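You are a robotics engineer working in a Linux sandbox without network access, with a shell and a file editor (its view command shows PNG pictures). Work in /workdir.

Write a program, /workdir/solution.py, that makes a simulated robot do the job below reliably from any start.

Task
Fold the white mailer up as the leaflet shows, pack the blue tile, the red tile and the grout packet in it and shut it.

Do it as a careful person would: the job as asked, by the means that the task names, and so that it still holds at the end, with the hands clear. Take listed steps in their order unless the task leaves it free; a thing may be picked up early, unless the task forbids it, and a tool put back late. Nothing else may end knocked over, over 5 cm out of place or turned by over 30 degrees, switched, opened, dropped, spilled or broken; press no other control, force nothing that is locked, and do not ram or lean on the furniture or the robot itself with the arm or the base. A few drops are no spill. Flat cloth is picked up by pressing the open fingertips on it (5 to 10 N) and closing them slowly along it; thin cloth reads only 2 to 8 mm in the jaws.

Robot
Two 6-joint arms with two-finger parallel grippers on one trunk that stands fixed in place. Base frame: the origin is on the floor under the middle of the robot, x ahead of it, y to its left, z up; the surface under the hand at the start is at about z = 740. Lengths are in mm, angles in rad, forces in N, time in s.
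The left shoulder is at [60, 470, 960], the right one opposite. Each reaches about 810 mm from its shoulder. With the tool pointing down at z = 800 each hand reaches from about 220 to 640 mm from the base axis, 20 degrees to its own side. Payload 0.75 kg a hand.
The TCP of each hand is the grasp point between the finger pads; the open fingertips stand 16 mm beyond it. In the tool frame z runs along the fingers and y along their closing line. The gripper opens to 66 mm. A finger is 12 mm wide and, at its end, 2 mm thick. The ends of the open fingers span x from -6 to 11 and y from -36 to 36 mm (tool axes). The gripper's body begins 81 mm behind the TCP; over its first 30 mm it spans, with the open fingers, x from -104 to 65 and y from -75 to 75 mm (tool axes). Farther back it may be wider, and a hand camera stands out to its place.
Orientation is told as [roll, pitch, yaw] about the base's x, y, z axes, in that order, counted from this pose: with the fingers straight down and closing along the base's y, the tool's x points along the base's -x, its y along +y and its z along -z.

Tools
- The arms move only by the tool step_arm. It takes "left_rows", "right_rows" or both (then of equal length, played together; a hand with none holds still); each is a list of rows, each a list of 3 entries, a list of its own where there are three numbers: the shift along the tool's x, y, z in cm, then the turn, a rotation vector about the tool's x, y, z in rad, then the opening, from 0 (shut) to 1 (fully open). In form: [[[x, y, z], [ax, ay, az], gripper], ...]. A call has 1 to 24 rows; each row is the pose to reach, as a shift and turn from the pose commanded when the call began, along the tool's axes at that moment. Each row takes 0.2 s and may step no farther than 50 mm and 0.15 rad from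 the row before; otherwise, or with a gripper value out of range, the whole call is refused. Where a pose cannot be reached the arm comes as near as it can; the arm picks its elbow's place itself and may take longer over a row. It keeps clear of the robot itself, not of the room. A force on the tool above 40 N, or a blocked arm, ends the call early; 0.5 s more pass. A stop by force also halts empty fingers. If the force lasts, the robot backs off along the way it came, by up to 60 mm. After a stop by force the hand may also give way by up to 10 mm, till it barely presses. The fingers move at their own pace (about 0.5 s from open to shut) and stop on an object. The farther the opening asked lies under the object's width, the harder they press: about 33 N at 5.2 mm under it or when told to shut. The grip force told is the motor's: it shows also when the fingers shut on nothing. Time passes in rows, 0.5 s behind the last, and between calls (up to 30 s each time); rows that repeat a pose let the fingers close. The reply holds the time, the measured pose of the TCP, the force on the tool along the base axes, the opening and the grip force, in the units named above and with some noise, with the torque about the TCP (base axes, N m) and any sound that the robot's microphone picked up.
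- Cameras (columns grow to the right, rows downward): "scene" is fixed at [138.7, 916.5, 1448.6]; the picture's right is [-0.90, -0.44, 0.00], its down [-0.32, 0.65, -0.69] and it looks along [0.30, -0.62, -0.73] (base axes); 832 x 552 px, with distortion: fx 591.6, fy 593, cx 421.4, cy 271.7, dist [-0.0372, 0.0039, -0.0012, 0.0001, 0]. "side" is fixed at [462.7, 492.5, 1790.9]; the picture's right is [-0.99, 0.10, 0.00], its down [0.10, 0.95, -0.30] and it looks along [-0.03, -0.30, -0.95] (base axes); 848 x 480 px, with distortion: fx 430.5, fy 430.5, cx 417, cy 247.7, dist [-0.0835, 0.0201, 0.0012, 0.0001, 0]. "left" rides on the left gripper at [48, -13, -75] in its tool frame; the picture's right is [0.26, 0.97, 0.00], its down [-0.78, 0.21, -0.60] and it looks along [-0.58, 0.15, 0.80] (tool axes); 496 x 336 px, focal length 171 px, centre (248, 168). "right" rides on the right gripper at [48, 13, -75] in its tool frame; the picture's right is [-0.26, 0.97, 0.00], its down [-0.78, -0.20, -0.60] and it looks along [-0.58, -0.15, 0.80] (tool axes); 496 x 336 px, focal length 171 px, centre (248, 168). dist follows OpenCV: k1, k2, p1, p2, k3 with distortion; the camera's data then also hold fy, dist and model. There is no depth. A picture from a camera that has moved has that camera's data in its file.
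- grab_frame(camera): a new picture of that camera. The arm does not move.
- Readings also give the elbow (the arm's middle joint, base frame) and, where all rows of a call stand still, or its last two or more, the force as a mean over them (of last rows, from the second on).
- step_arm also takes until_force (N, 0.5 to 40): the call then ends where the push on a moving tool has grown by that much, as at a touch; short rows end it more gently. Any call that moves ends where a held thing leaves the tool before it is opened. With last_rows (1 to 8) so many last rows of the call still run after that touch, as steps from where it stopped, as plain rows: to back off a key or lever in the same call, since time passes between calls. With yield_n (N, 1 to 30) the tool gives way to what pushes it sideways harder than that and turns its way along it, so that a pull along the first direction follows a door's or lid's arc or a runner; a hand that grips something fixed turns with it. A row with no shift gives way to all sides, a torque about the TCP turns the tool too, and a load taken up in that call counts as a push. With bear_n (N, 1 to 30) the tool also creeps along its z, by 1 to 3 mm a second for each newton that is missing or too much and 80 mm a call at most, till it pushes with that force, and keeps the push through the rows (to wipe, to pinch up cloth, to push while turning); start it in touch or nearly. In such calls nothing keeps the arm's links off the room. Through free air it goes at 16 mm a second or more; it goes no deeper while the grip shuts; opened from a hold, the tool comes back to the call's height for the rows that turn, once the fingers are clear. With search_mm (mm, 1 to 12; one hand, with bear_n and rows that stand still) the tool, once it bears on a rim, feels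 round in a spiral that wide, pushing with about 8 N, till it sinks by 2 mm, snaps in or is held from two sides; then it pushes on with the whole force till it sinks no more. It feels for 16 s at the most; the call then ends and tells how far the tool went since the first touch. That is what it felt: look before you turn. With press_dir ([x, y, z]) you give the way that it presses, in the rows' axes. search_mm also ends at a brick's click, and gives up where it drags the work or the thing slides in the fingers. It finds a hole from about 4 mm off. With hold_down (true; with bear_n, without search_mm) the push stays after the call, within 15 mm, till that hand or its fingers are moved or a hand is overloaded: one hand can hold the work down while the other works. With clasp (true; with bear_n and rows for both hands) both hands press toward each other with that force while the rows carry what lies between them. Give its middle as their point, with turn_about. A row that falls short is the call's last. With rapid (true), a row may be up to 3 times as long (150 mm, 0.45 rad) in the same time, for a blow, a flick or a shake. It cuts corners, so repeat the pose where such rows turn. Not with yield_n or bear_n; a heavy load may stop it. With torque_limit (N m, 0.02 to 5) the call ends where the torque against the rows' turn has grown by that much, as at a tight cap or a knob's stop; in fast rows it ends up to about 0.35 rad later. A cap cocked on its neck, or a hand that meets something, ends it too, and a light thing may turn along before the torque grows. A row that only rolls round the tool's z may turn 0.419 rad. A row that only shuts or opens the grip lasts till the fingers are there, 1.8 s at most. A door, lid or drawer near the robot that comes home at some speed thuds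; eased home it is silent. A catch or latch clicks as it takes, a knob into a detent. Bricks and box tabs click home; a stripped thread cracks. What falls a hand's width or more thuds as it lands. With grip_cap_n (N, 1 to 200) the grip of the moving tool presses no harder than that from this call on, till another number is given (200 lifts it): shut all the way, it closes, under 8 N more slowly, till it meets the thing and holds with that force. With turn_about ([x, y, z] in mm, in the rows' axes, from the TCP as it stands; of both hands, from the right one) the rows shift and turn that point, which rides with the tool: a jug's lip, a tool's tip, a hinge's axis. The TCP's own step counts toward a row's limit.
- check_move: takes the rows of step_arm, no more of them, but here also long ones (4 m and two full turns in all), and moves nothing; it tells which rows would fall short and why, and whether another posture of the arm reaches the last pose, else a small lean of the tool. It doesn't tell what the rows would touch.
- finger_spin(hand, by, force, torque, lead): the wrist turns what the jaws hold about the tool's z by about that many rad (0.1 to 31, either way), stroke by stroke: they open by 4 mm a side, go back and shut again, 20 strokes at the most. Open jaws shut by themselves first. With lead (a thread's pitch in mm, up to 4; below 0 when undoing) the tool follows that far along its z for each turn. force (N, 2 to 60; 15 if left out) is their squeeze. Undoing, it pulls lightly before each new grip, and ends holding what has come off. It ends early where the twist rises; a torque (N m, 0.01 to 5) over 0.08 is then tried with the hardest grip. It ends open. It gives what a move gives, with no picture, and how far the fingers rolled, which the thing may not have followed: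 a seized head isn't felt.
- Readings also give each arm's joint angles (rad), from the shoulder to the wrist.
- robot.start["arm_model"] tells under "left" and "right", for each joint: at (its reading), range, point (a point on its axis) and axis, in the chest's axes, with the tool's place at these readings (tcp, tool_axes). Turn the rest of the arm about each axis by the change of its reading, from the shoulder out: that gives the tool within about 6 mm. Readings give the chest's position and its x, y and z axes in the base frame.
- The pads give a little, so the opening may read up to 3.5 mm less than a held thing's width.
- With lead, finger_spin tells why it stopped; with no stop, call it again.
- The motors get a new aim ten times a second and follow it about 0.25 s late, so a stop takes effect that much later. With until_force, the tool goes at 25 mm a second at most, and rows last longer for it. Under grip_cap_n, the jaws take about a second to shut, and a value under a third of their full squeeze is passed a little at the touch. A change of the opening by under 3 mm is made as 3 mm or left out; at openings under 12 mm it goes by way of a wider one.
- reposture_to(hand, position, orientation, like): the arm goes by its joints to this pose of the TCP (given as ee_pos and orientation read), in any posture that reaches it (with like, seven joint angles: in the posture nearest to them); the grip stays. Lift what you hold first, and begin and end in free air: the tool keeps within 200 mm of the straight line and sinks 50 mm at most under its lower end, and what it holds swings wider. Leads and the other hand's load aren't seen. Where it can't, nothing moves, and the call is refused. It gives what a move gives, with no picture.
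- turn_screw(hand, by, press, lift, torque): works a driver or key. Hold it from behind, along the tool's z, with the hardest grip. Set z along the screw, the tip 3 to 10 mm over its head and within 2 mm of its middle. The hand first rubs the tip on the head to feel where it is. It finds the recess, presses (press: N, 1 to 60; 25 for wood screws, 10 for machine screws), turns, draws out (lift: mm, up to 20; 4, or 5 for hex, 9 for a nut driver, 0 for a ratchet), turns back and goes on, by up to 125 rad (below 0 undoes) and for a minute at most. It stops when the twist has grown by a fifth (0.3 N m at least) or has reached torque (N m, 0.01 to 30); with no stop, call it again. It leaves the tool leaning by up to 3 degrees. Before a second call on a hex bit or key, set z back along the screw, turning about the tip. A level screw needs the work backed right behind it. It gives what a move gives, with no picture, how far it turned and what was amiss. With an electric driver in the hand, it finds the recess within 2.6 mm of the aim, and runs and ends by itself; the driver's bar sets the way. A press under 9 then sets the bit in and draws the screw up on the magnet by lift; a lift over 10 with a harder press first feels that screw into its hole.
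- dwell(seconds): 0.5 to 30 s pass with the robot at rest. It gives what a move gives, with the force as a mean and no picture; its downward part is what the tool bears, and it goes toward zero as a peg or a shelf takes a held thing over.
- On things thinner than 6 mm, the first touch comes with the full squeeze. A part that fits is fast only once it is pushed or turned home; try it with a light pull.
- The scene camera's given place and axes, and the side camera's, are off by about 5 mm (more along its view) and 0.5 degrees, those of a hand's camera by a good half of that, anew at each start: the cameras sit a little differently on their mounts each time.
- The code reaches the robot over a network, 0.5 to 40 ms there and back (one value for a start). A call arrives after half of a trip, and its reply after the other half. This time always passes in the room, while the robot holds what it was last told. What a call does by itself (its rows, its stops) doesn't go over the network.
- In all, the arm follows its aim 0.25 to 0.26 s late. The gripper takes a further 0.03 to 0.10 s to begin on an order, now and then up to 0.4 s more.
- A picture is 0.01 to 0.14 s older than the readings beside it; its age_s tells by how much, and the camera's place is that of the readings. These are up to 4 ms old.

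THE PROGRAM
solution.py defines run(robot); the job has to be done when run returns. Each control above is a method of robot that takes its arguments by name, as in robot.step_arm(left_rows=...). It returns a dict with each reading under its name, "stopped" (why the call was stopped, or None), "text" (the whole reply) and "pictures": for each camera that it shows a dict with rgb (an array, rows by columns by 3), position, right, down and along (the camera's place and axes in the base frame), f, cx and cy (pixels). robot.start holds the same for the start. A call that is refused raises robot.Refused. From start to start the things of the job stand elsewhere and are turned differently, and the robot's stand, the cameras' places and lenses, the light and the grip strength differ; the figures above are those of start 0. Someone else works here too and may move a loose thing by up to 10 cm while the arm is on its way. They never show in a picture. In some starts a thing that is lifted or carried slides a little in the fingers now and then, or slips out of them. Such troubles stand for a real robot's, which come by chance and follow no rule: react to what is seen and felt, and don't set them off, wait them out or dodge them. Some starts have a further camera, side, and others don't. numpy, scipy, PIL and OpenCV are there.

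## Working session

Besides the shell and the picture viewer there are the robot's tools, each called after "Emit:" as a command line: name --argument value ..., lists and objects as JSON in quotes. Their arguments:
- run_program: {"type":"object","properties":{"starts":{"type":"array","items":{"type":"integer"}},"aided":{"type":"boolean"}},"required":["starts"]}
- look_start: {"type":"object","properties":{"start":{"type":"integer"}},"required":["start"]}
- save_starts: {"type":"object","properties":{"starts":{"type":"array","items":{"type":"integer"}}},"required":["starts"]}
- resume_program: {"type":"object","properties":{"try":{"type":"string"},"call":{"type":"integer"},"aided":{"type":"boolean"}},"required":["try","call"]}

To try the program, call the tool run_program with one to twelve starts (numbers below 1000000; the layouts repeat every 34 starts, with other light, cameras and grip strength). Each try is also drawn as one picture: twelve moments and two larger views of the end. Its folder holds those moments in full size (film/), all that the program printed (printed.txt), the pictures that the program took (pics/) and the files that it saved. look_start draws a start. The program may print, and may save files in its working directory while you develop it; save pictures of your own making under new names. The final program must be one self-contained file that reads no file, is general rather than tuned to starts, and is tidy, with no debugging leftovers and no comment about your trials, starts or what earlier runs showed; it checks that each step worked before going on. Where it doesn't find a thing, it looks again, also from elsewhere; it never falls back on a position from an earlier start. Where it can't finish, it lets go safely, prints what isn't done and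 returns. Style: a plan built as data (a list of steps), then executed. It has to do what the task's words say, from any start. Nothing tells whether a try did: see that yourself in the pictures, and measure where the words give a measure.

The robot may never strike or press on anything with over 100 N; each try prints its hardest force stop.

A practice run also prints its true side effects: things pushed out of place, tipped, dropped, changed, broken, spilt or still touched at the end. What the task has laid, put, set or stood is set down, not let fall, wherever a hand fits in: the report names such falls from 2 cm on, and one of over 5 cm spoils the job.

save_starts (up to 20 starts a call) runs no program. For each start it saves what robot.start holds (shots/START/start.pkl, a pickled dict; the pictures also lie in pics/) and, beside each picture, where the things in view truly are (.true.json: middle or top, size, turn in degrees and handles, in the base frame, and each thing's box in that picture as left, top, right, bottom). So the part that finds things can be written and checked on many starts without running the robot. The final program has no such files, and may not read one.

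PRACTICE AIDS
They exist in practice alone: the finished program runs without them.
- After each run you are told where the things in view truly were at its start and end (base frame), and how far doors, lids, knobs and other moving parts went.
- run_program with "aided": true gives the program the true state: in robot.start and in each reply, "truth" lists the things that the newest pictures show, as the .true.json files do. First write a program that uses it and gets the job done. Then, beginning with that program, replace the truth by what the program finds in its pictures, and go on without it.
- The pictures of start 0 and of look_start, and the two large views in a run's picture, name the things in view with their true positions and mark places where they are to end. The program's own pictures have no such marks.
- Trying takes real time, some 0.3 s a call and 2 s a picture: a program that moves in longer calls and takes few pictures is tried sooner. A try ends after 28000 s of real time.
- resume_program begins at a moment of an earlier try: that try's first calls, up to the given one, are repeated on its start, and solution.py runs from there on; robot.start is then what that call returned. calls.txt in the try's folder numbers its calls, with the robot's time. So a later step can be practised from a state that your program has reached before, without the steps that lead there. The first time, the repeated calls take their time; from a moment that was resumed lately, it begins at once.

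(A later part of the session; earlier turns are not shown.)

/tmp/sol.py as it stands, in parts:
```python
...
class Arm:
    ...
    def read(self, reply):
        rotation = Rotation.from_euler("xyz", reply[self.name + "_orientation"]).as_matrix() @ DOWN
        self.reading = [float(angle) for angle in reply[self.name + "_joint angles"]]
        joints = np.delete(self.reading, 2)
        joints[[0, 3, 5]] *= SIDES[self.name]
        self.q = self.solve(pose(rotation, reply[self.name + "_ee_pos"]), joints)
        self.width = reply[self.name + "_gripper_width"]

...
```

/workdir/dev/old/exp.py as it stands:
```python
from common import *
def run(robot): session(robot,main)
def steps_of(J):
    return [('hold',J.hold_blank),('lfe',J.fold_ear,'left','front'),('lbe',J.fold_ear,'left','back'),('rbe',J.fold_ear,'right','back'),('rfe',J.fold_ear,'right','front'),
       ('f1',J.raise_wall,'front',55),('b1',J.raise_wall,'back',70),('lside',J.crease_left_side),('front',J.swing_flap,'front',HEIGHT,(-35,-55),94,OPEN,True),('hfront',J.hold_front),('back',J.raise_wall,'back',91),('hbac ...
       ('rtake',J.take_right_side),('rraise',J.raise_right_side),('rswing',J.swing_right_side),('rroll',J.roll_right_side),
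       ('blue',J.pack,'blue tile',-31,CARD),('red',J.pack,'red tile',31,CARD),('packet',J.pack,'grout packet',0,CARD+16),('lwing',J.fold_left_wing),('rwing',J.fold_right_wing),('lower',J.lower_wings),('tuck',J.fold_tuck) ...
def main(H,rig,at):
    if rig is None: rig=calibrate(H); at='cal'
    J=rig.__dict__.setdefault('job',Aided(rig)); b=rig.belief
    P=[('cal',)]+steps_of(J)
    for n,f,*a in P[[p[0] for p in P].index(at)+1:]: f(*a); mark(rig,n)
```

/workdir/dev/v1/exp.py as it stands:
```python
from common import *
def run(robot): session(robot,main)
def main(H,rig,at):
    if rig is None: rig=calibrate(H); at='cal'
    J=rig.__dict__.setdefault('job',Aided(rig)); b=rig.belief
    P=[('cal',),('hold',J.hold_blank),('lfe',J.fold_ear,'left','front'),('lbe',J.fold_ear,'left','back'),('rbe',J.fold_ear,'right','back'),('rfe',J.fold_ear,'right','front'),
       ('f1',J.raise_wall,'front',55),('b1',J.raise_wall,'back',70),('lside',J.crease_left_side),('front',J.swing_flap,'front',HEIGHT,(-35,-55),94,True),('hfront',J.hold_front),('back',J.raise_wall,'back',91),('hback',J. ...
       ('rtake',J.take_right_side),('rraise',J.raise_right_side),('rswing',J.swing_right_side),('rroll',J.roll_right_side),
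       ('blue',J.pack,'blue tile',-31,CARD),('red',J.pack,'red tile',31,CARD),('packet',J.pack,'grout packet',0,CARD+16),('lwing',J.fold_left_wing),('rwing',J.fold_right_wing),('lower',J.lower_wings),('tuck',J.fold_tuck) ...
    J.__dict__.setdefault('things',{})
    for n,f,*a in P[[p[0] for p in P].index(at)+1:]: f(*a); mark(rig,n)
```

View /workdir/runs/073_start16/film.png

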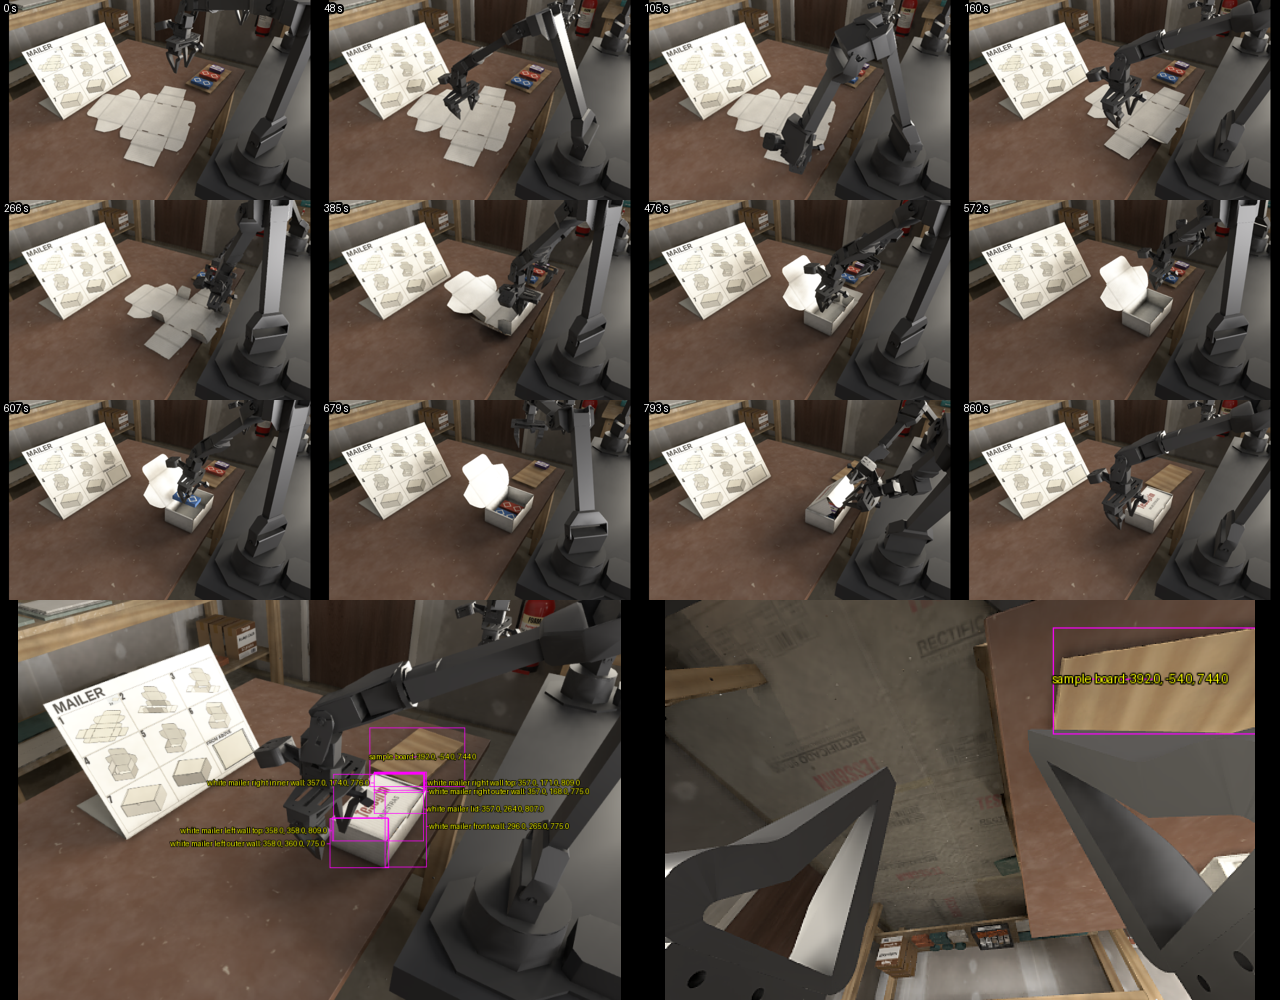

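```bash
cd /workdir; cat solution.py; ls dev dev/parts; wc -l dev/parts/*; cat dev/exp.py; cat dev/build.py
```

```text
import sys, traceback
sys.path.insert(0, '/workdir/dev')
def run(robot):
    import exp
    exp.run(robot)
dev:
__pycache__
ang.py
build.py
dry.py
ed.py
exp.py
full.py
harness.py
layouts.pkl
mc_pack.py
old
parts
parts_069
parts_073
redo.py
region2.py
rel.py
relook.py
sheet.py
t.py
t2.py
v1
v_fit.py
v_start.py

dev/parts:
a_core.py
b_job.py
c_start.py
d_walls.py
e_sides.py
e_tow.py
f_pack.py
g_shut.py
h_plan.py
  1026 dev/parts/a_core.py
   148 dev/parts/b_job.py
   155 dev/parts/c_start.py
   240 dev/parts/d_walls.py
   266 dev/parts/e_sides.py
   131 dev/parts/e_tow.py
   156 dev/parts/f_pack.py
   171 dev/parts/g_shut.py
   111 dev/parts/h_plan.py
  2404 total
from harness import *
def run(robot): session(robot,fails=3)
"""joins the parts into dev/full.py (with practice hooks); with 'final', also writes the stripped file"""
import glob,re,sys
text='\n\n'.join(open(f).read() for f in sorted(glob.glob('/workdir/dev/parts/*.py')))
open('/workdir/dev/full.py','w').write(text+'\n\ndef note(*a, **k): pass\nweighed = chosen = note\n')
if len(sys.argv)>1:
    open(sys.argv[1],'w').write(re.sub(r'^ *(note|weighed|chosen)\(.*\n','',text,flags=re.M))
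```

```bash
cd /workdir/dev; cat parts/h_plan.py; cat parts/b_job.py
```

```text
# -------------------------------------------------------------------- plan


def let_go(job):
    """Sets down what the hands carry, opens them and draws them back."""
    rig = job.rig
    for hand, arm in rig.arms.items():
        if arm.load is not None and arm.width > 10:
            with suppress(Failure):
                rig.move(hand, raised(rig.tool(hand), TABLE - place(rig.tool(hand), TIP)[2]), speed=5, until_force=15)
        arm.load = None
        with suppress(Failure):
            rig.grip(hand, min(arm.width + 14, OPEN), grip_cap_n=200)
        for distance, lift in ((80, 12), (40, 30), (0, 60)):
            with suppress(Failure):
                job.back_off(hand, distance, lift)
                break
    job.ways.clear()


def clear_hands(job):
    for hand in ("right", "left", "right"):
        with suppress(Failure):
            job.park(hand)


def take_stock(job):
    """Looks anew at every crease that is not locked, from one place after another if need be."""
    loose = [name for name in CREASES if not any(name in side_panels(side) for side in job.locked)
             and "rim" not in name and not (job.locked and name in ENDS)]
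    for shift, *attitude in job.in_turn("stock", [((-70, 60, 260), 0, 0, -30), ((-40, 150, 240), 10, -90, -70)]):
        with suppress(Failure):
            job.go("left", hovering(np.r_[job.belief.mean[:2], 0] + shift, *attitude), OPEN, 2)
        with suppress(Failure):
            return job.look(measure=2 * loose)


def surveyed(job):
    return "board" in job.things


def calibrated(job, hand):
    return hand in job.calibrated


def within_reach(job):
    return in_place(job, 3.5 if locked(job, "right") else 2) or wings_inside(job)


def locked(job, side):
    return side in job.locked


# What a step is for, the test that tells that it is done, and its moves: each a function with its arguments.
Step = namedtuple("Step", "purpose test moves")

PLAN = [
    Step("find the mailer and the goods", (surveyed,), [(survey,)]),
    Step("push the board aside", (board_aside,), [(push_board_aside,)]),
    Step("slide the mailer between the hands", (within_reach,), [(slide_mailer,)]),
    Step("sight the mailer with the right hand", (calibrated, "right"), [(calibrate, "right")]),
    *(Step(f"crease the {side} {end} ear", (bent, f"{side} {end} ear", 62), [(pin_blank,), (fold_ear, side, end)])
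      for side, end in EARS),
    Step("crease the front wall", (bent, "front", 12), [(pin_blank,), (crease_wall, "front", 55)]),
    Step("crease the back wall", (bent, "back", 12), [(pin_blank,), (crease_wall, "back", 70)]),
    Step("crease the left side", (bent, "left outer", 42), [(pin_blank,), (crease_left_side,)]),
    Step("stand the walls up and roll in the left side", (locked, "left"),
         [(pin_blank,), (stand_front_wall,), (stand_back_wall,), (lay_lid_back,), (roll_left_side,), (leave_ears,)]),
    Step("raise the right side", (bent, "right outer", 30), [(take_right_side,), (raise_right_side,)]),
    Step("roll in the right side", (locked, "right"), [(swing_right_side,), (roll_right_side,)]),
    Step("set the box straight", (within_reach,), [(slide_mailer,)]),
    *(Step(f"pack the {name}", (packed, name), [(pack, name)]) for name in GOODS),
    Step("set the packed box straight", (within_reach,), [(slide_mailer,)]),
    Step("fold the wings in", (wings_inside,), [(fold_left_wing,), (fold_right_wing,), (lower_wings,)]),
    Step("tuck the flap in", (tuck_inside,), [(fold_tuck,), (tuck_in,)]),
    Step("press the lid shut", (shut,), [(press_lid,)]),
    Step("push the board back", (board_back,), [(push_board_back,)]),
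]
TRIES_PER_STEP = 4


def call(job, function, *arguments):
    return function(job, *arguments)


def work_through(job):
    """Does those steps of the plan that are not done yet; gives the step that fails, if one does."""
    for step in PLAN:
        try:
            if not call(job, *step.test):
                for move in step.moves:
                    call(job, *move)
                if not call(job, *step.test):
                    raise Failure("it did not come out as it should")
        except Failure as trouble:
            print(f"Could not {step.purpose}: {trouble}")
            return step
    return None


def run(robot):
    job, failures = Job(robot), Counter()
    while step := work_through(job):
        let_go(job)
        failures[step.purpose] += 1
        if failures[step.purpose] >= TRIES_PER_STEP:
            print("Not done:", "; ".join(later.purpose for later in PLAN[PLAN.index(step):]))
            break
        if surveyed(job):
            take_stock(job)
    clear_hands(job)
# --------------------------------------------------------------------- job

U, V, W = np.eye(3)


def compass(bearing):
    return np.array([np.cos(bearing * DEG), np.sin(bearing * DEG), 0])


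def slant(angle, towards):
    """The direction that leans from straight down towards another by so many degrees."""
    return np.sin(angle * DEG) * np.asarray(towards) - np.cos(angle * DEG) * W


def steps(first, last, size):
    return np.linspace(first, last, int(np.ceil(abs(last - first) / size)) + 1)


def between(keys, size):
    """Key rows of numbers with further rows between them, no number changing by more than size."""
    keys = np.array(keys, float)
    return np.concatenate([keys[:1]] + [np.linspace(a, b, int(np.abs((b - a) / size).max()) + 2)[1:]
                                        for a, b in zip(keys, keys[1:])])


def both_ways(*angles):
    return [s * angle for angle in angles for s in (1, -1) if angle or s > 0]


def raised(frame, height):
    return pose(None, height * W) @ frame


def lying_at(x, y, yaw, height=0.0):
    return pose(about_z(yaw), [x, y, TABLE + height])


def pad(opening, side=1):
    """The inner edge of one fingertip."""
    return TIP + [0, side * opening / 2, 0]


def hovering(position, tilt=0, bearing=0, spin=0):
    """The pose of a hand that is spun about the vertical and then leans towards a bearing."""
    rotation = turn(tilt * DEG * compass(bearing - 90)) @ about_z(spin * DEG) @ DOWN
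    return pose(rotation, np.add(position, TABLE * W) - rotation @ TIP)


PARKED = {"left": hovering([330, 520, 170]), "right": hovering([310, -290, 190])}


class Job:
    """What is known of the work, and the means of looking at it and getting at it."""

    def __init__(self, robot):
        self.rig = Rig(robot)
        self.belief = self.rig.belief
        self.cameras = (*self.rig.arms, *self.rig.fixed)
        self.things, self.ways, self.tries = {}, {}, Counter()
        self.last_seen = dict.fromkeys(GOODS, np.array([450, 0]))
        self.leaflet = np.zeros((0, 3))
        self.calibrated, self.locked = set(), set()
        self.work_place = self.board_home = self.board_aside = None
        self.lid_home = False

    def angle(self, crease):
        return self.belief.angles()[crease]

    def expect(self, angles, spread=5.0):
        for crease, angle in angles.items():
            self.belief.expect(crease, angle, spread)

    def look(self, *cameras, measure=()):
        """Looks at the mailer (with all cameras if none is named), and tells how far it is from where it was."""
        belief, cameras = self.belief, cameras or self.cameras
        views, mean, cov = [self.rig.view(name) for name in cameras], belief.mean.copy(), belief.cov.copy()
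        for radius in (0, 40, 120):
            if radius:
                views += [self.rig.view(name) for name in self.cameras if all(view.name != name for view in views)]
                belief.relocate([view for view in views if view.camera[2, 3] > TABLE + 220], radius)
            if belief.observe(views, measure):
                return np.abs(place(belief.base(mean), 100 * CUBE) - place(belief.base(), 100 * CUBE)).max()
            belief.mean, belief.cov = mean.copy(), cov.copy()
        raise Failure("the mailer does not look as it should")

    def at(self, position, pointing, closing, point=TIP):
        return hand_pose(self.belief.base(), position, pointing, np.asarray(closing, float), point)

    def local(self, name, angles=()):
        """A panel's frame in the mailer's, with some creases at other angles."""
        return unfold(np.eye(4), self.belief.angles() | dict(angles))[name]

    def lying(self, *more):
        return [name for name, frame in self.belief.panels().items() if frame[2, 2] > 0.9] + list(more)

    def obstacles(self, angles=(), without=()):
        card = card_cloud(unfold(self.belief.base(), self.belief.angles() | dict(angles)), without)
        return np.concatenate([card] + [place(frame, block(name, max(SIZES[name]) // 25 + 2))
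                                        for name, frame in self.things.items() if name not in without])

    def in_turn(self, task, options):
        """Some options, starting one further on each time that a task is tried."""
        options = list(options)
        first = self.tries[task] % len(options)
        self.tries[task] += 1
        return options[first:] + options[:first]

    def roomiest(self, hand, options, path, opening, without=(), shared=None, enough=20.0):
        """The option whose path (poses, each with the creases' angles then) keeps farthest from all else.

        The other arm counts only for the first few poses, if their number is given as shared."""
        other, clouds, best = self.rig.cloud(OTHER[hand]), None, (0.0, None)
        for option in options:
            poses, angles = zip(*path(option))
            clouds = clouds or [np.r_[self.obstacles(a, without), other[:0 if shared and k >= shared else None]]
                                for k, a in enumerate(angles)]
            rows, room = self.rig.posture(hand, poses)
            weighed(self, hand, option, room, rows, opening, poses, clouds)
            if room > best[0]:
                room = min(room, *(self.rig.gap(hand, q, opening, cloud) for q, cloud in zip(rows, clouds)))
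                best = max(best, (room, option), key=lambda pair: pair[0])
            if best[0] >= enough:
                break
        chosen(best)
        if best[1] is None:
            raise NoRoom(f"the {hand} hand has no room to work")
        return best[1]

    def approach(self, hand, options, path, opening, without=(), shared=None, enough=20.0):
        """Picks the roomiest option and takes the hand to the start of its path, again if the mailer has moved."""
        options = list(options)
        for _ in range(3):
            option = self.roomiest(hand, options, path, opening, without, shared, enough)
            poses = [tool for tool, _ in path(option)]
            self.go(hand, poses[0], opening, 2, poses[1:])
            if self.look(hand) < 15:
                return option
        raise Failure("the mailer does not stay in its place")

    def go(self, hand, target, opening=None, rest=0, then=()):
        self.rig.travel(hand, target, opening, self.obstacles(), rest, then)

    def back_off(self, hand, distance, lift=0, opening=None):
        self.rig.move(hand, raised(self.rig.aimed(hand), lift) @ pose(None, -distance * W), opening, 15)

    def park(self, hand):
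        if np.abs(self.rig.aimed(hand) - PARKED[hand]).max() > 20:
            self.go(hand, PARKED[hand], OPEN)
```

```bash
cd /workdir/dev; python3 build.py /tmp/sol.py; awk 'length>120 {print FILENAME": "FNR": "$0}' parts/*.py; cat > lint.py <<'E'
"""unused top-level names, methods, imports and locals in the stripped file"""
import ast,re,sys
src=open('/tmp/sol.py').read(); tree=ast.parse(src)
words=re.findall(r'[A-Za-z_]\w*',re.sub(r'"""[\s\S]*?"""|#.*','',src))
from collections import Counter
c=Counter(words)
for n in ast.walk(tree):
    if isinstance(n,(ast.FunctionDef,ast.ClassDef)) and c[n.name]<2 and not n.name.startswith('__'): print('unused def',n.name,n.lineno)
    if isinstance(n,(ast.Import,ast.ImportFrom)):
        for a in n.names:
            if c[(a.asname or a.name).split('.')[0]]<2: print('unused import',a.name)
    if isinstance(n,ast.FunctionDef):
        st={x.id for x in ast.walk(n) if isinstance(x,ast.Name) and isinstance(x.ctx,ast.Store)}|{a.arg for a in n.args.args}
        ld={x.id for x in ast.walk(n) if isinstance(x,ast.Name) and isinstance(x.ctx,ast.Load)}
        for k in st-ld-{'_','self'}: print('unused local',n.name,k,n.lineno)
    if isinstance(n,ast.Attribute) and isinstance(n.ctx,ast.Store) and c[n.attr]<2: print('unused attr',n.attr,n.lineno)
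for n in tree.body:
    if isinstance(n,ast.Assign):
        for x in ast.walk(n):
            if isinstance(x,ast.Name) and isinstance(x.ctx,ast.Store) and c[x.id]<2: print('unused const',x.id,n.lineno)
for i,l in enumerate(src.split('\n'),1):
    if len(l)>120: print('long',i,len(l))
E
python3 lint.py; cat parts/e_tow.py
```

```text
parts/a_core.py: 960:                 ease, twist = min(spare, max(24 - 3 * off / DEG - 4 * np.ptp(rows[:, 3]), 0.5 - off)), min(margins[3::2])
parts/c_start.py: 58:     note(job, f"calibrated {[int(100 * s) for s in shares]} {arm.mount[:3, 3] - before[2][:3, 3]} {belief.errors(hand)[:3]} {belief.errors(hand)[6:12] / DEG}")
parts/d_walls.py: 69:         note(job, f"felt {table:.2f} {card:.2f} nipped %.2f %.2f" % tuple(place(rig.tool("left"), pad(rig.arms["left"].width, finger * way[1]))[2] for finger in (1, -1)))
parts/d_walls.py: 147:     way = job.approach("left", product((0, -7, 7, -14, 14, -22, -30), (1, -1), (0, -6, 6, 12)), path, 24, [ear], enough=15)
parts/e_sides.py: 7: LEFT_HOLDS = [Hold(spin, 205, 0, yaw, 50, most) for most in (128, 121, 114) for yaw in (0, -15, -25) for spin in (-1, 1)]
unused def run 2368
unused const WING_HINGE 355
unused const LID_LENGTH 355
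long 960 121
long 1472 123
long 1571 121
# -------------------------------------------------------- moving the mailer

EARS = [("left", "front"), ("left", "back"), ("right", "back"), ("right", "front")]


def on_ear(job, way, angle, opening=0.0, out=0.0):
    """The pose in which an ear's edge, at some angle, lies on the left hand's lower finger."""
    (side, end), yaw, spin = way
    ear, s = f"{side} {end} ear", SIDES[side]
    lie = job.local(ear, {ear: max(angle, 40)})[:3, :3]
    return job.at(place(job.local(ear, {ear: angle}), [s * (EAR_HINGE + EAR_LENGTH), ENDS[end] * 90, -CARD / 2]),
                  lie @ (compass(yaw) * [-s, 1, 1]), spin * lie[:, 2], pad(opening + CARD, -spin) + (out - 18) * W)


def tow_by_ear(job):
    """Tips an ear up if it lies flat, gets a finger under it, grips it by its faces and tows the blank."""
    rig, gap, ears = job.rig, 32, {where: "%s %s ear" % where for where in EARS}

    def path(way):
        first, shift = max(job.angle(ears[way[0]]), 18), lying_at(*job.work_place) @ inverse(job.belief.base())
        return [(on_ear(job, way, *key), {}) for key in ((first, gap - 10, 50), (first, gap), (80,))] + [
            (shift @ on_ear(job, way, *key), {}) for key in ((80,), (44,), (44, 0, 40))]

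    options = list(product(job.in_turn("tow", EARS), both_ways(0, 15, 30), (1, -1)))
    while True:
        where = job.roomiest("left", options, path, gap, NAMES, enough=10)[0]
        with suppress(NoRoom):
            tip_flap(job, ears[where], EAR_LENGTH, ENDS[where[1]] * EAR_SPOTS, 42)
            break
        options = [way for way in options if way[0] != where]
    way = job.approach("left", (way for way in options if way[0] == where), path, gap, NAMES, enough=10)
    first, tool = job.angle(ears[where]), partial(on_ear, job, way)
    rig.move("left", tool(first, gap - 10, 26), speed=8, rest=1)
    rig.settle("left")
    rig.move("left", [tool(first, gap - 10, 9), tool(first + 4, gap - 3)], speed=5)
    note(job, "under", cam="left")
    rig.move("left", [(tool(*key), key[1]) for key in between([(first + 4, gap), (max(first, 38), 14)], 6)]
             + [(tool(max(first, 40)), 14)])
    rig.grip("left", 0)
    note(job, "grip", cam="left")
    rig.move("left", [tool(angle) for angle in steps(max(first, 40), 80, 7)], rest=1)
    job.expect({ears[where]: 80})
    job.look("left", *rig.fixed, measure=[ears[where]])
    if not bent(job, ears[where], 68):
        raise Failure(f"the {ears[where]} is not between the fingers")
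    tow(job)
    hinge, axis = (job.belief.panels()[ears[where]][:3] @ [*v, 0, k] for v, k in zip(PANELS[ears[where]][1:3], (1, 0)))
    rig.move("left", [nudge([0, 0, 0, *(angle * DEG * axis)], hinge) @ rig.aimed("left") for angle in steps(0, -36, 6)])
    rig.grip("left", 20)
    job.back_off("left", 40)
    job.expect({ears[where]: 44})
    job.look("left", *rig.fixed)


def way_round(job, here, goal):
    """Places that lead the mailer to a goal, turning where there is room for that."""
    spots = sorted(product(range(320, 441, 30), range(240, 451, 35)), key=lambda xy: np.hypot(*(xy - here[:2])))
    ways = [[here, goal]] + [[here, (*spot, here[2]), (*spot, goal[2]), goal] for spot in spots]
    enough = min(*clearance(job, [here, goal]), 13) - 3
    return max((between(way, [12, 12, 2.5 * DEG]) for way in ways), key=lambda way: min(*clearance(job, way), enough))


def tow(job):
    """Slides the mailer, which the left hand grips, to where both hands can work on it."""
    rig = job.rig
    for _ in range(3):
        if in_place(job):
            return
        here = where_mailer(job)
        hold = inverse(lying_at(*here)) @ raised(rig.tool("left"), 0.7)
        note(job, f"route {here * [1, 1, 1 / DEG]} to {job.work_place * np.array([1, 1, 1 / DEG])}")
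        rig.move("left", [lying_at(*where) @ hold for where in way_round(job, here, job.work_place)], rest=1)
        note(job, "slid")
        job.belief.expect_at(*job.work_place, 10)
        job.look("left", *rig.fixed)


def slide_mailer(job):
    job.park("right")
    if "left" not in job.locked:
        return tow_by_ear(job)
    grip_left_wall(job)
    tow(job)
    job.rig.grip("left", 30)
    job.back_off("left", 70)
    return job.look("left", *job.rig.fixed)


def push_board(job, hand, goal):
    """Pushes the board along one of its axes, with both fingertips against its edge."""
    rig, board = job.rig, job.things["board"]
    heading = unit(place(inverse(board), goal[:3, 3])).round()

    def tool(way, frame, clear=0.0, lift=0.0):
        tilt, spin = way
        edge = -heading * (np.abs(heading) @ SIZES["board"] / 2 + 4.5 + clear)
        return hand_pose(frame, edge + (4.5 + lift) * W, slant(tilt, heading), spin * np.cross(W, heading))

    def path(way):
        return [(tool(way, *key), {}) for key in ((board, 15, 45), (board, 15), (goal, 0), (goal, 15, 45))]

    job.park(OTHER[hand])
    way = job.roomiest(hand, product((20, 10, 30, 40), (1, -1)), path, OPEN, job.lying(*SIZES), enough=8)
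    poses = [frame for frame, _ in path(way)]
    job.go(hand, poses[0], OPEN, 0, poses[1:])
    rig.move(hand, poses[1], speed=10, rest=1)
    rig.settle(hand)
    rig.move(hand, poses[2], speed=5, rest=2)
    note(job, "pushed", hand, hand)
    short = max(rig.miss(hand) @ board[:3, :3] @ heading, 0)
    job.things["board"] = goal @ pose(None, -short * heading)
    rig.move(hand, [tool(way, goal, short + 10), tool(way, goal, short + 10, 45)], speed=10)


def push_board_aside(job):
    before = np.array([job.things[name][:3, 3] - job.things["board"][:3, 3] for name in GOODS])
    push_board(job, "left", job.board_aside)
    find_things(job, *GOODS)
    job.things["board"][:2, 3] = np.median([job.things[name][:3, 3] for name in GOODS] - before, 0)[:2]


def push_board_back(job):
    push_board(job, "right", job.board_home)


def board_aside(job):
    return "right" in job.locked or clearance(job, [job.work_place])[0] > 7


def board_back(job):
    return np.linalg.norm((job.things["board"] - job.board_home)[:2, 3]) < 35
```

```bash
cd /workdir/dev; cat parts/d_walls.py
```

```text
# ---------------------------------------------------------- ears and walls

EAR_LENGTH = 57.2
UPRIGHT = {"front": 90, "back": 90}
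EAR_SPOTS = np.array([88, 78, 100, 72])
RIGHT_EARS = ["right front ear", "right back ear"]


def sprung_back(angle):
    """Where a crease comes to rest after it has been bent so far."""
    return 0.55 * (angle - 8)


def slope_of(job, name):
    return np.arccos(np.clip(job.local(name)[2, 2], -1, 1)) / DEG


def pin_blank(job):
    """Pins the blank's right end to the table with the right hand."""
    rig, corner = job.rig, [7.8, 0, 16]

    def tool(way, height):
        tilt, u, bearing = way
        return job.at([u, 0, height], slant(tilt, compass(180 + bearing)), compass(270 + bearing), corner)

    if job.ways.get("right") == "pin":
        return
    ways = [(tilt, u, bearing) for tilt, u in ((50, 205), (42, 215), (33, 222)) for bearing in (0, -12)]
    way = job.approach("right", ways, lambda way: [(tool(way, 40), {}), (tool(way, 0), {})], OPEN, NAMES, enough=8)
    rig.move("right", tool(way, 1), speed=8)
    for push in (8, 18):
        rig.move("right", tool(way, 1), push=-push * W)
    note(job, "pinned", "right", point=corner)
    if place(rig.tool("right"), corner)[2] > TABLE + 5:
        raise Failure("the right hand does not get down to the blank")
    job.ways["right"] = "pin"


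def tip_flap(job, name, radius, spots, most):
    """Stands one fingertip on a flat flap's crease, nips its edge with the other and tips it up."""
    rig, hinge = job.rig, PANELS[name][1][0]
    s, span = np.sign(hinge), min(radius, 61)
    last, least = (most, 5) if radius > span else (0.6 * most, 10)

    def tool(way, angle, height=0.0, roll=0.0):
        v, spin = way
        lift = turn(-s * angle * DEG * V)
        return job.at([hinge - s, v, height] + lift @ [s * radius, 0, 0], slant(angle + level + roll, s * U),
                      spin * s * U, pad(span, spin))

    def feel(roll, finger):
        rig.move("left", tool(way, 0, -1.5 + max(roll, 0), roll), push=-4 * W, rest=1)
        return place(rig.tool("left"), pad(OPEN, finger * way[1]))[2]

    pinned = job.ways.get("right") == "pin"
    inward = -3 * s * job.belief.base()[:3, 0] if pinned else -4 * W
    for push in (5, 7, 6, 7, 8, 6):
        if slope_of(job, name) > least:
            return
        level = -1.3
        way = job.approach("left", product(job.in_turn(name, spots), (1, -1)), lambda way: [
            (tool(way, *key), {}) for key in ((0, 45), (0, 0), (most, 0))], OPEN, job.lying(), enough=8)
        rig.move("left", [tool(way, 0, 10, -2), tool(way, 0, 0, -2)], speed=6)
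        table, card = feel(-2, 1), feel(2, -1)
        level = -np.clip(card - table - 0.1, 0.3, 2.7) / OPEN / DEG
        rig.move("left", tool(way, 0, -1.2), push=-4 * W)
        for force in (-4 * W, inward - push * W):
            rig.move("left", tool(way, 0, -1.2), span - 3, push=force)
        note(job, f"felt {table:.2f} {card:.2f} nipped %.2f %.2f" % tuple(place(rig.tool("left"), pad(rig.arms["left"].width, finger * way[1]))[2] for finger in (1, -1)))
        with suppress(Failure):
            rig.move("left", [tool(way, a, -1.2) for a in np.r_[steps(0, most, 5), steps(most, last, 5)[1:]]],
                     span - 9, push=inward - push * W, grip_cap_n=8 if pinned else 5, carrying=True)
        note(job, "tipped", cam="left")
        rig.move("left", raised(rig.aimed("left"), 45), OPEN, 15, rest=1, grip_cap_n=200)
        job.expect({name: sprung_back(most)})
        job.belief.expect_at(*where_mailer(job), 2 if pinned else 12)
        job.look("left", *rig.fixed[:0 if pinned else 1], measure=[name])
    if slope_of(job, name) <= least:
        raise Failure(f"the {name} did not come up")


def swing_flap(job, name, length, options, most, gap, overlap):
    """Puts one finger behind a flap's raised edge and swings it over; gives the hand's pose for any angle."""
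    hinge, axis = (np.r_[v, 0] for v in PANELS[name][1:3])
    out, first = unit(hinge), job.angle(name)

    def tool(way, angle, clear=0.0, height=0.0):
        tilt, leans, spot, spin = way
        lie = turn(max(angle, 84 - tilt) * DEG * axis) @ out
        bite = np.interp(angle, [60, 90], [min(length * np.sin(first * DEG) - 2.3, 12), 12])
        edge = place(job.local(name, {name: angle}), hinge + length * out + spot * abs(axis) - CARD / 2 * W)
        return job.at(edge + (clear - np.interp(angle, [25, 70], [overlap, 0])) * out + height * W - bite * lie,
                      turn(np.interp(angle, [30, 60], leans) * DEG * abs(out)) @ slant(tilt, -out),
                      spin * out, pad(gap, spin))

    way = job.approach("left", options, lambda way: [
        (tool(way, first, 9, 40), {})] + [(tool(way, angle), {name: angle}) for angle in steps(first, most, 30)],
        gap, job.lying(name), enough=8)
    first = job.angle(name)
    job.rig.move("left", [tool(way, first, 9)] + [tool(way, a) for a in steps(first, max(first, 48), 6)], speed=8)
    job.rig.move("left", [tool(way, a) for a in steps(max(first, 48), most, 8)])
    note(job, "most")
    return partial(tool, way)


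def fold_ear(job, side, end):
    """Bends an ear far over, so that it stays standing."""
    ear, spots, rest = f"{side} {end} ear", ENDS[end] * EAR_SPOTS, sprung_back(142)
    for overlap in (3.5, 5.5, 7):
        tip_flap(job, ear, EAR_LENGTH, spots, 42)
        options = product((12, 6), ((0, 0), (-12, 0), (-20, 0)), spots, (1, -1))
        tool = swing_flap(job, ear, EAR_LENGTH, options, 146, 40, overlap)
        job.rig.move("left", [tool(a) for a in steps(146, rest - 5, 8)] + [tool(rest - 5, 8), tool(rest - 5, 8, 35)],
                     speed=15, rest=1)
        job.expect({ear: rest})
        job.look("left", measure=[ear])
        if bent(job, ear, 64):
            return
    raise Failure(f"the {ear} does not stand")


def bent(job, crease, least):
    return job.angle(crease) >= least


def raise_wall(job, end, most):
    """Raises the front or back wall by its left ear; one that is raised only part way is let back down."""
    rig, e, ear = job.rig, ENDS[end], f"left {end} ear"

    def tool(way, wall, flap, out=0):
        bias, spin, _ = way
        frame = job.local(ear, {end: wall, ear: flap})
        return job.at(place(frame, [-127, e * 108, 0]), frame[:3, :3] @ compass(-e * (most - 32 + bias)),
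                      spin * frame[:3, 2], TIP + out * W)

    def keys(way):
        first, free = job.angle(end), job.angle(ear)
        if most < 85:
            return np.array([(first, free), (most, free + way[2]), (sprung_back(most), free)])
        return np.array([(first, free), (np.clip(first + 15, 60, 80), 90), (most, 95 + way[2])])

    def path(way):
        first, middle, last = keys(way)
        return [(tool(way, *first, 40), {})] + [(tool(way, *key), {end: key[0], ear: key[1]}) for key in np.r_[
            np.linspace(first, middle, 4), np.linspace(middle, last, 3)[1:]]]

    way = job.approach("left", product((0, -7, 7, -14, 14, -22, -30), (1, -1), (0, -6, 6, 12)), path, 24, [ear], enough=15)
    rig.move("left", tool(way, *keys(way)[0]), speed=10)
    rig.grip("left", 0)
    rig.move("left", [tool(way, *key) for key in between(keys(way), 5)])
    note(job, "most", cam="right")
    job.expect(dict(zip((end, ear), keys(way)[-1])))


def crease_wall(job, end, most):
    raise_wall(job, end, most)
    job.rig.grip("left", 24)
    job.back_off("left", 40)
    job.look("left", "right", measure=[end])


def on_ears(job, way, canted=0.0, height=0.0, inward=0.0):
    """The pose and opening in which a hand's fingers lie across the right ears' top edges."""
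    tilt, skew = way
    front, back = (place(job.local(f"right {end} ear", UPRIGHT), [117, e * 125.9, 0]) for end, e in ENDS.items())
    depths, s = np.array([14 + skew, 14]), np.sign(tilt)
    touches = np.c_[7.8 + 0.2 * depths, [0, 0], 16 - depths]
    span = np.sqrt(np.sum((back - front) ** 2 - (touches[1] - touches[0]) ** 2))
    opening = span - (1.2 + 0.27 * depths).sum()
    touches[:, 1] = (opening / 2 + 1.2 + 0.27 * depths) * [s, -s]
    inside = hand_pose(np.eye(4), touches[0], touches[1] - touches[0], W, np.zeros(3))
    cant = turn(canted * DEG * U)
    across = job.at(front + [-inward, 0, height], cant @ (back - front), cant @ slant(tilt, -U), np.zeros(3))
    return across @ inverse(inside), min(opening, OPEN)


def stand_front_wall(job):
    """The left hand swings the front wall up and holds it until a right finger bears on its ear."""
    rig, options = job.rig, product((12, 5, -2), ((0, 0), (0, 20), (-15, 0)), (-35, -55), (1, -1))
    upright = inverse(job.belief.base()) @ swing_flap(job, "front", HEIGHT, options, 94, OPEN, 3)(94)
    spin = -np.sign(upright[1, 1])
    for opening in (14, 0):
        rig.move("left", job.at(place(upright, pad(OPEN, spin)), slant(6, -V), -spin * V, pad(opening, spin)),
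                 opening, 8, rest=1)
    job.back_off("right", 10, 15)
    job.expect({"front": 92, "left front ear": 88, "left outer": job.angle("left outer") - 6})
    job.look("left", "right", measure=["front"])
    if not bent(job, "front", 80):
        raise Failure("the front wall did not come up")
    tow(job)
    job.ways["right"] = way = job.roomiest("right", product((62, 55, 58, 68), (18, 12, 24)), lambda way: [
        (on_ears(job, way, 22, 30)[0], {}), (on_ears(job, way, 22)[0], UPRIGHT),
        (on_ears(job, way, 0, 0, 12)[0], UPRIGHT)], 62, RIGHT_EARS)
    job.go("right", *on_ears(job, way, 22, 30), 2, [on_ears(job, way)[0]])
    job.look("right")
    rig.move("right", [on_ears(job, way, 22)], speed=6)
    rig.move("right", [on_ears(job, way, 22)], push=-8 * W)
    note(job, "pressed", "right", "right")
    rig.grip("left", 24)
    job.back_off("left", 40)
    job.look("left", "right", measure=["front"])
    if not bent(job, "front", 80):
        raise Failure("the front wall does not stay up")


def stand_back_wall(job):
    """The left hand raises the back wall, and the right hand's other finger comes down on its ear."""
    rig, way = job.rig, job.ways["right"]
    raise_wall(job, "back", 91)
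    rig.move("right", [on_ears(job, way, a) for a in steps(22, 0, 3)], push=-8 * W)
    rig.move("right", [on_ears(job, way)], push=-16 * W)
    rig.move("right", [on_ears(job, way, inward=12)], speed=4, push=-16 * W)
    note(job, "in", "right", "right")
    rig.grip("left", 20)
    job.back_off("left", 40)
    job.expect({"left back ear": 88, "right front ear": 97, "right back ear": 105, "left outer": None} | UPRIGHT)
    job.look(measure=[*ENDS, "left outer"])
    if not (all(bent(job, end, 82) for end in ENDS) and bent(job, "left outer", 30)):
        raise Failure("the walls do not stay up")


def lay_lid_back(job):
    """Bends the lid away, so that it leaves room over the box."""
    first, most = job.angle("lid"), -85

    def tool(way, angle, clear=0):
        closing, tilt = way
        return job.at(place(job.local("lid", {"lid": angle}), [-30, 225, 2 + clear]),
                      slant(np.interp(angle, [-60, 0], [15, tilt]), V), compass(closing))

    if first < -30:
        return
    way = job.approach("left", product((180, 0, 90, 270), (42, 55)), lambda way: [(tool(way, first, 15), {})] + [
        (tool(way, a), {"lid": a}) for a in steps(first, most, 30)], 0, ["lid"])
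    job.rig.move("left", [tool(way, a) for a in np.r_[steps(first, most, 6), steps(most, 0.4 * most, 5)]])
    job.back_off("left", 40)
    job.expect({"lid": most / 2})
    job.look("left", *job.rig.fixed, measure=["lid"])
    if job.angle("lid") > -25:
        raise Failure("the lid does not stay back")
```

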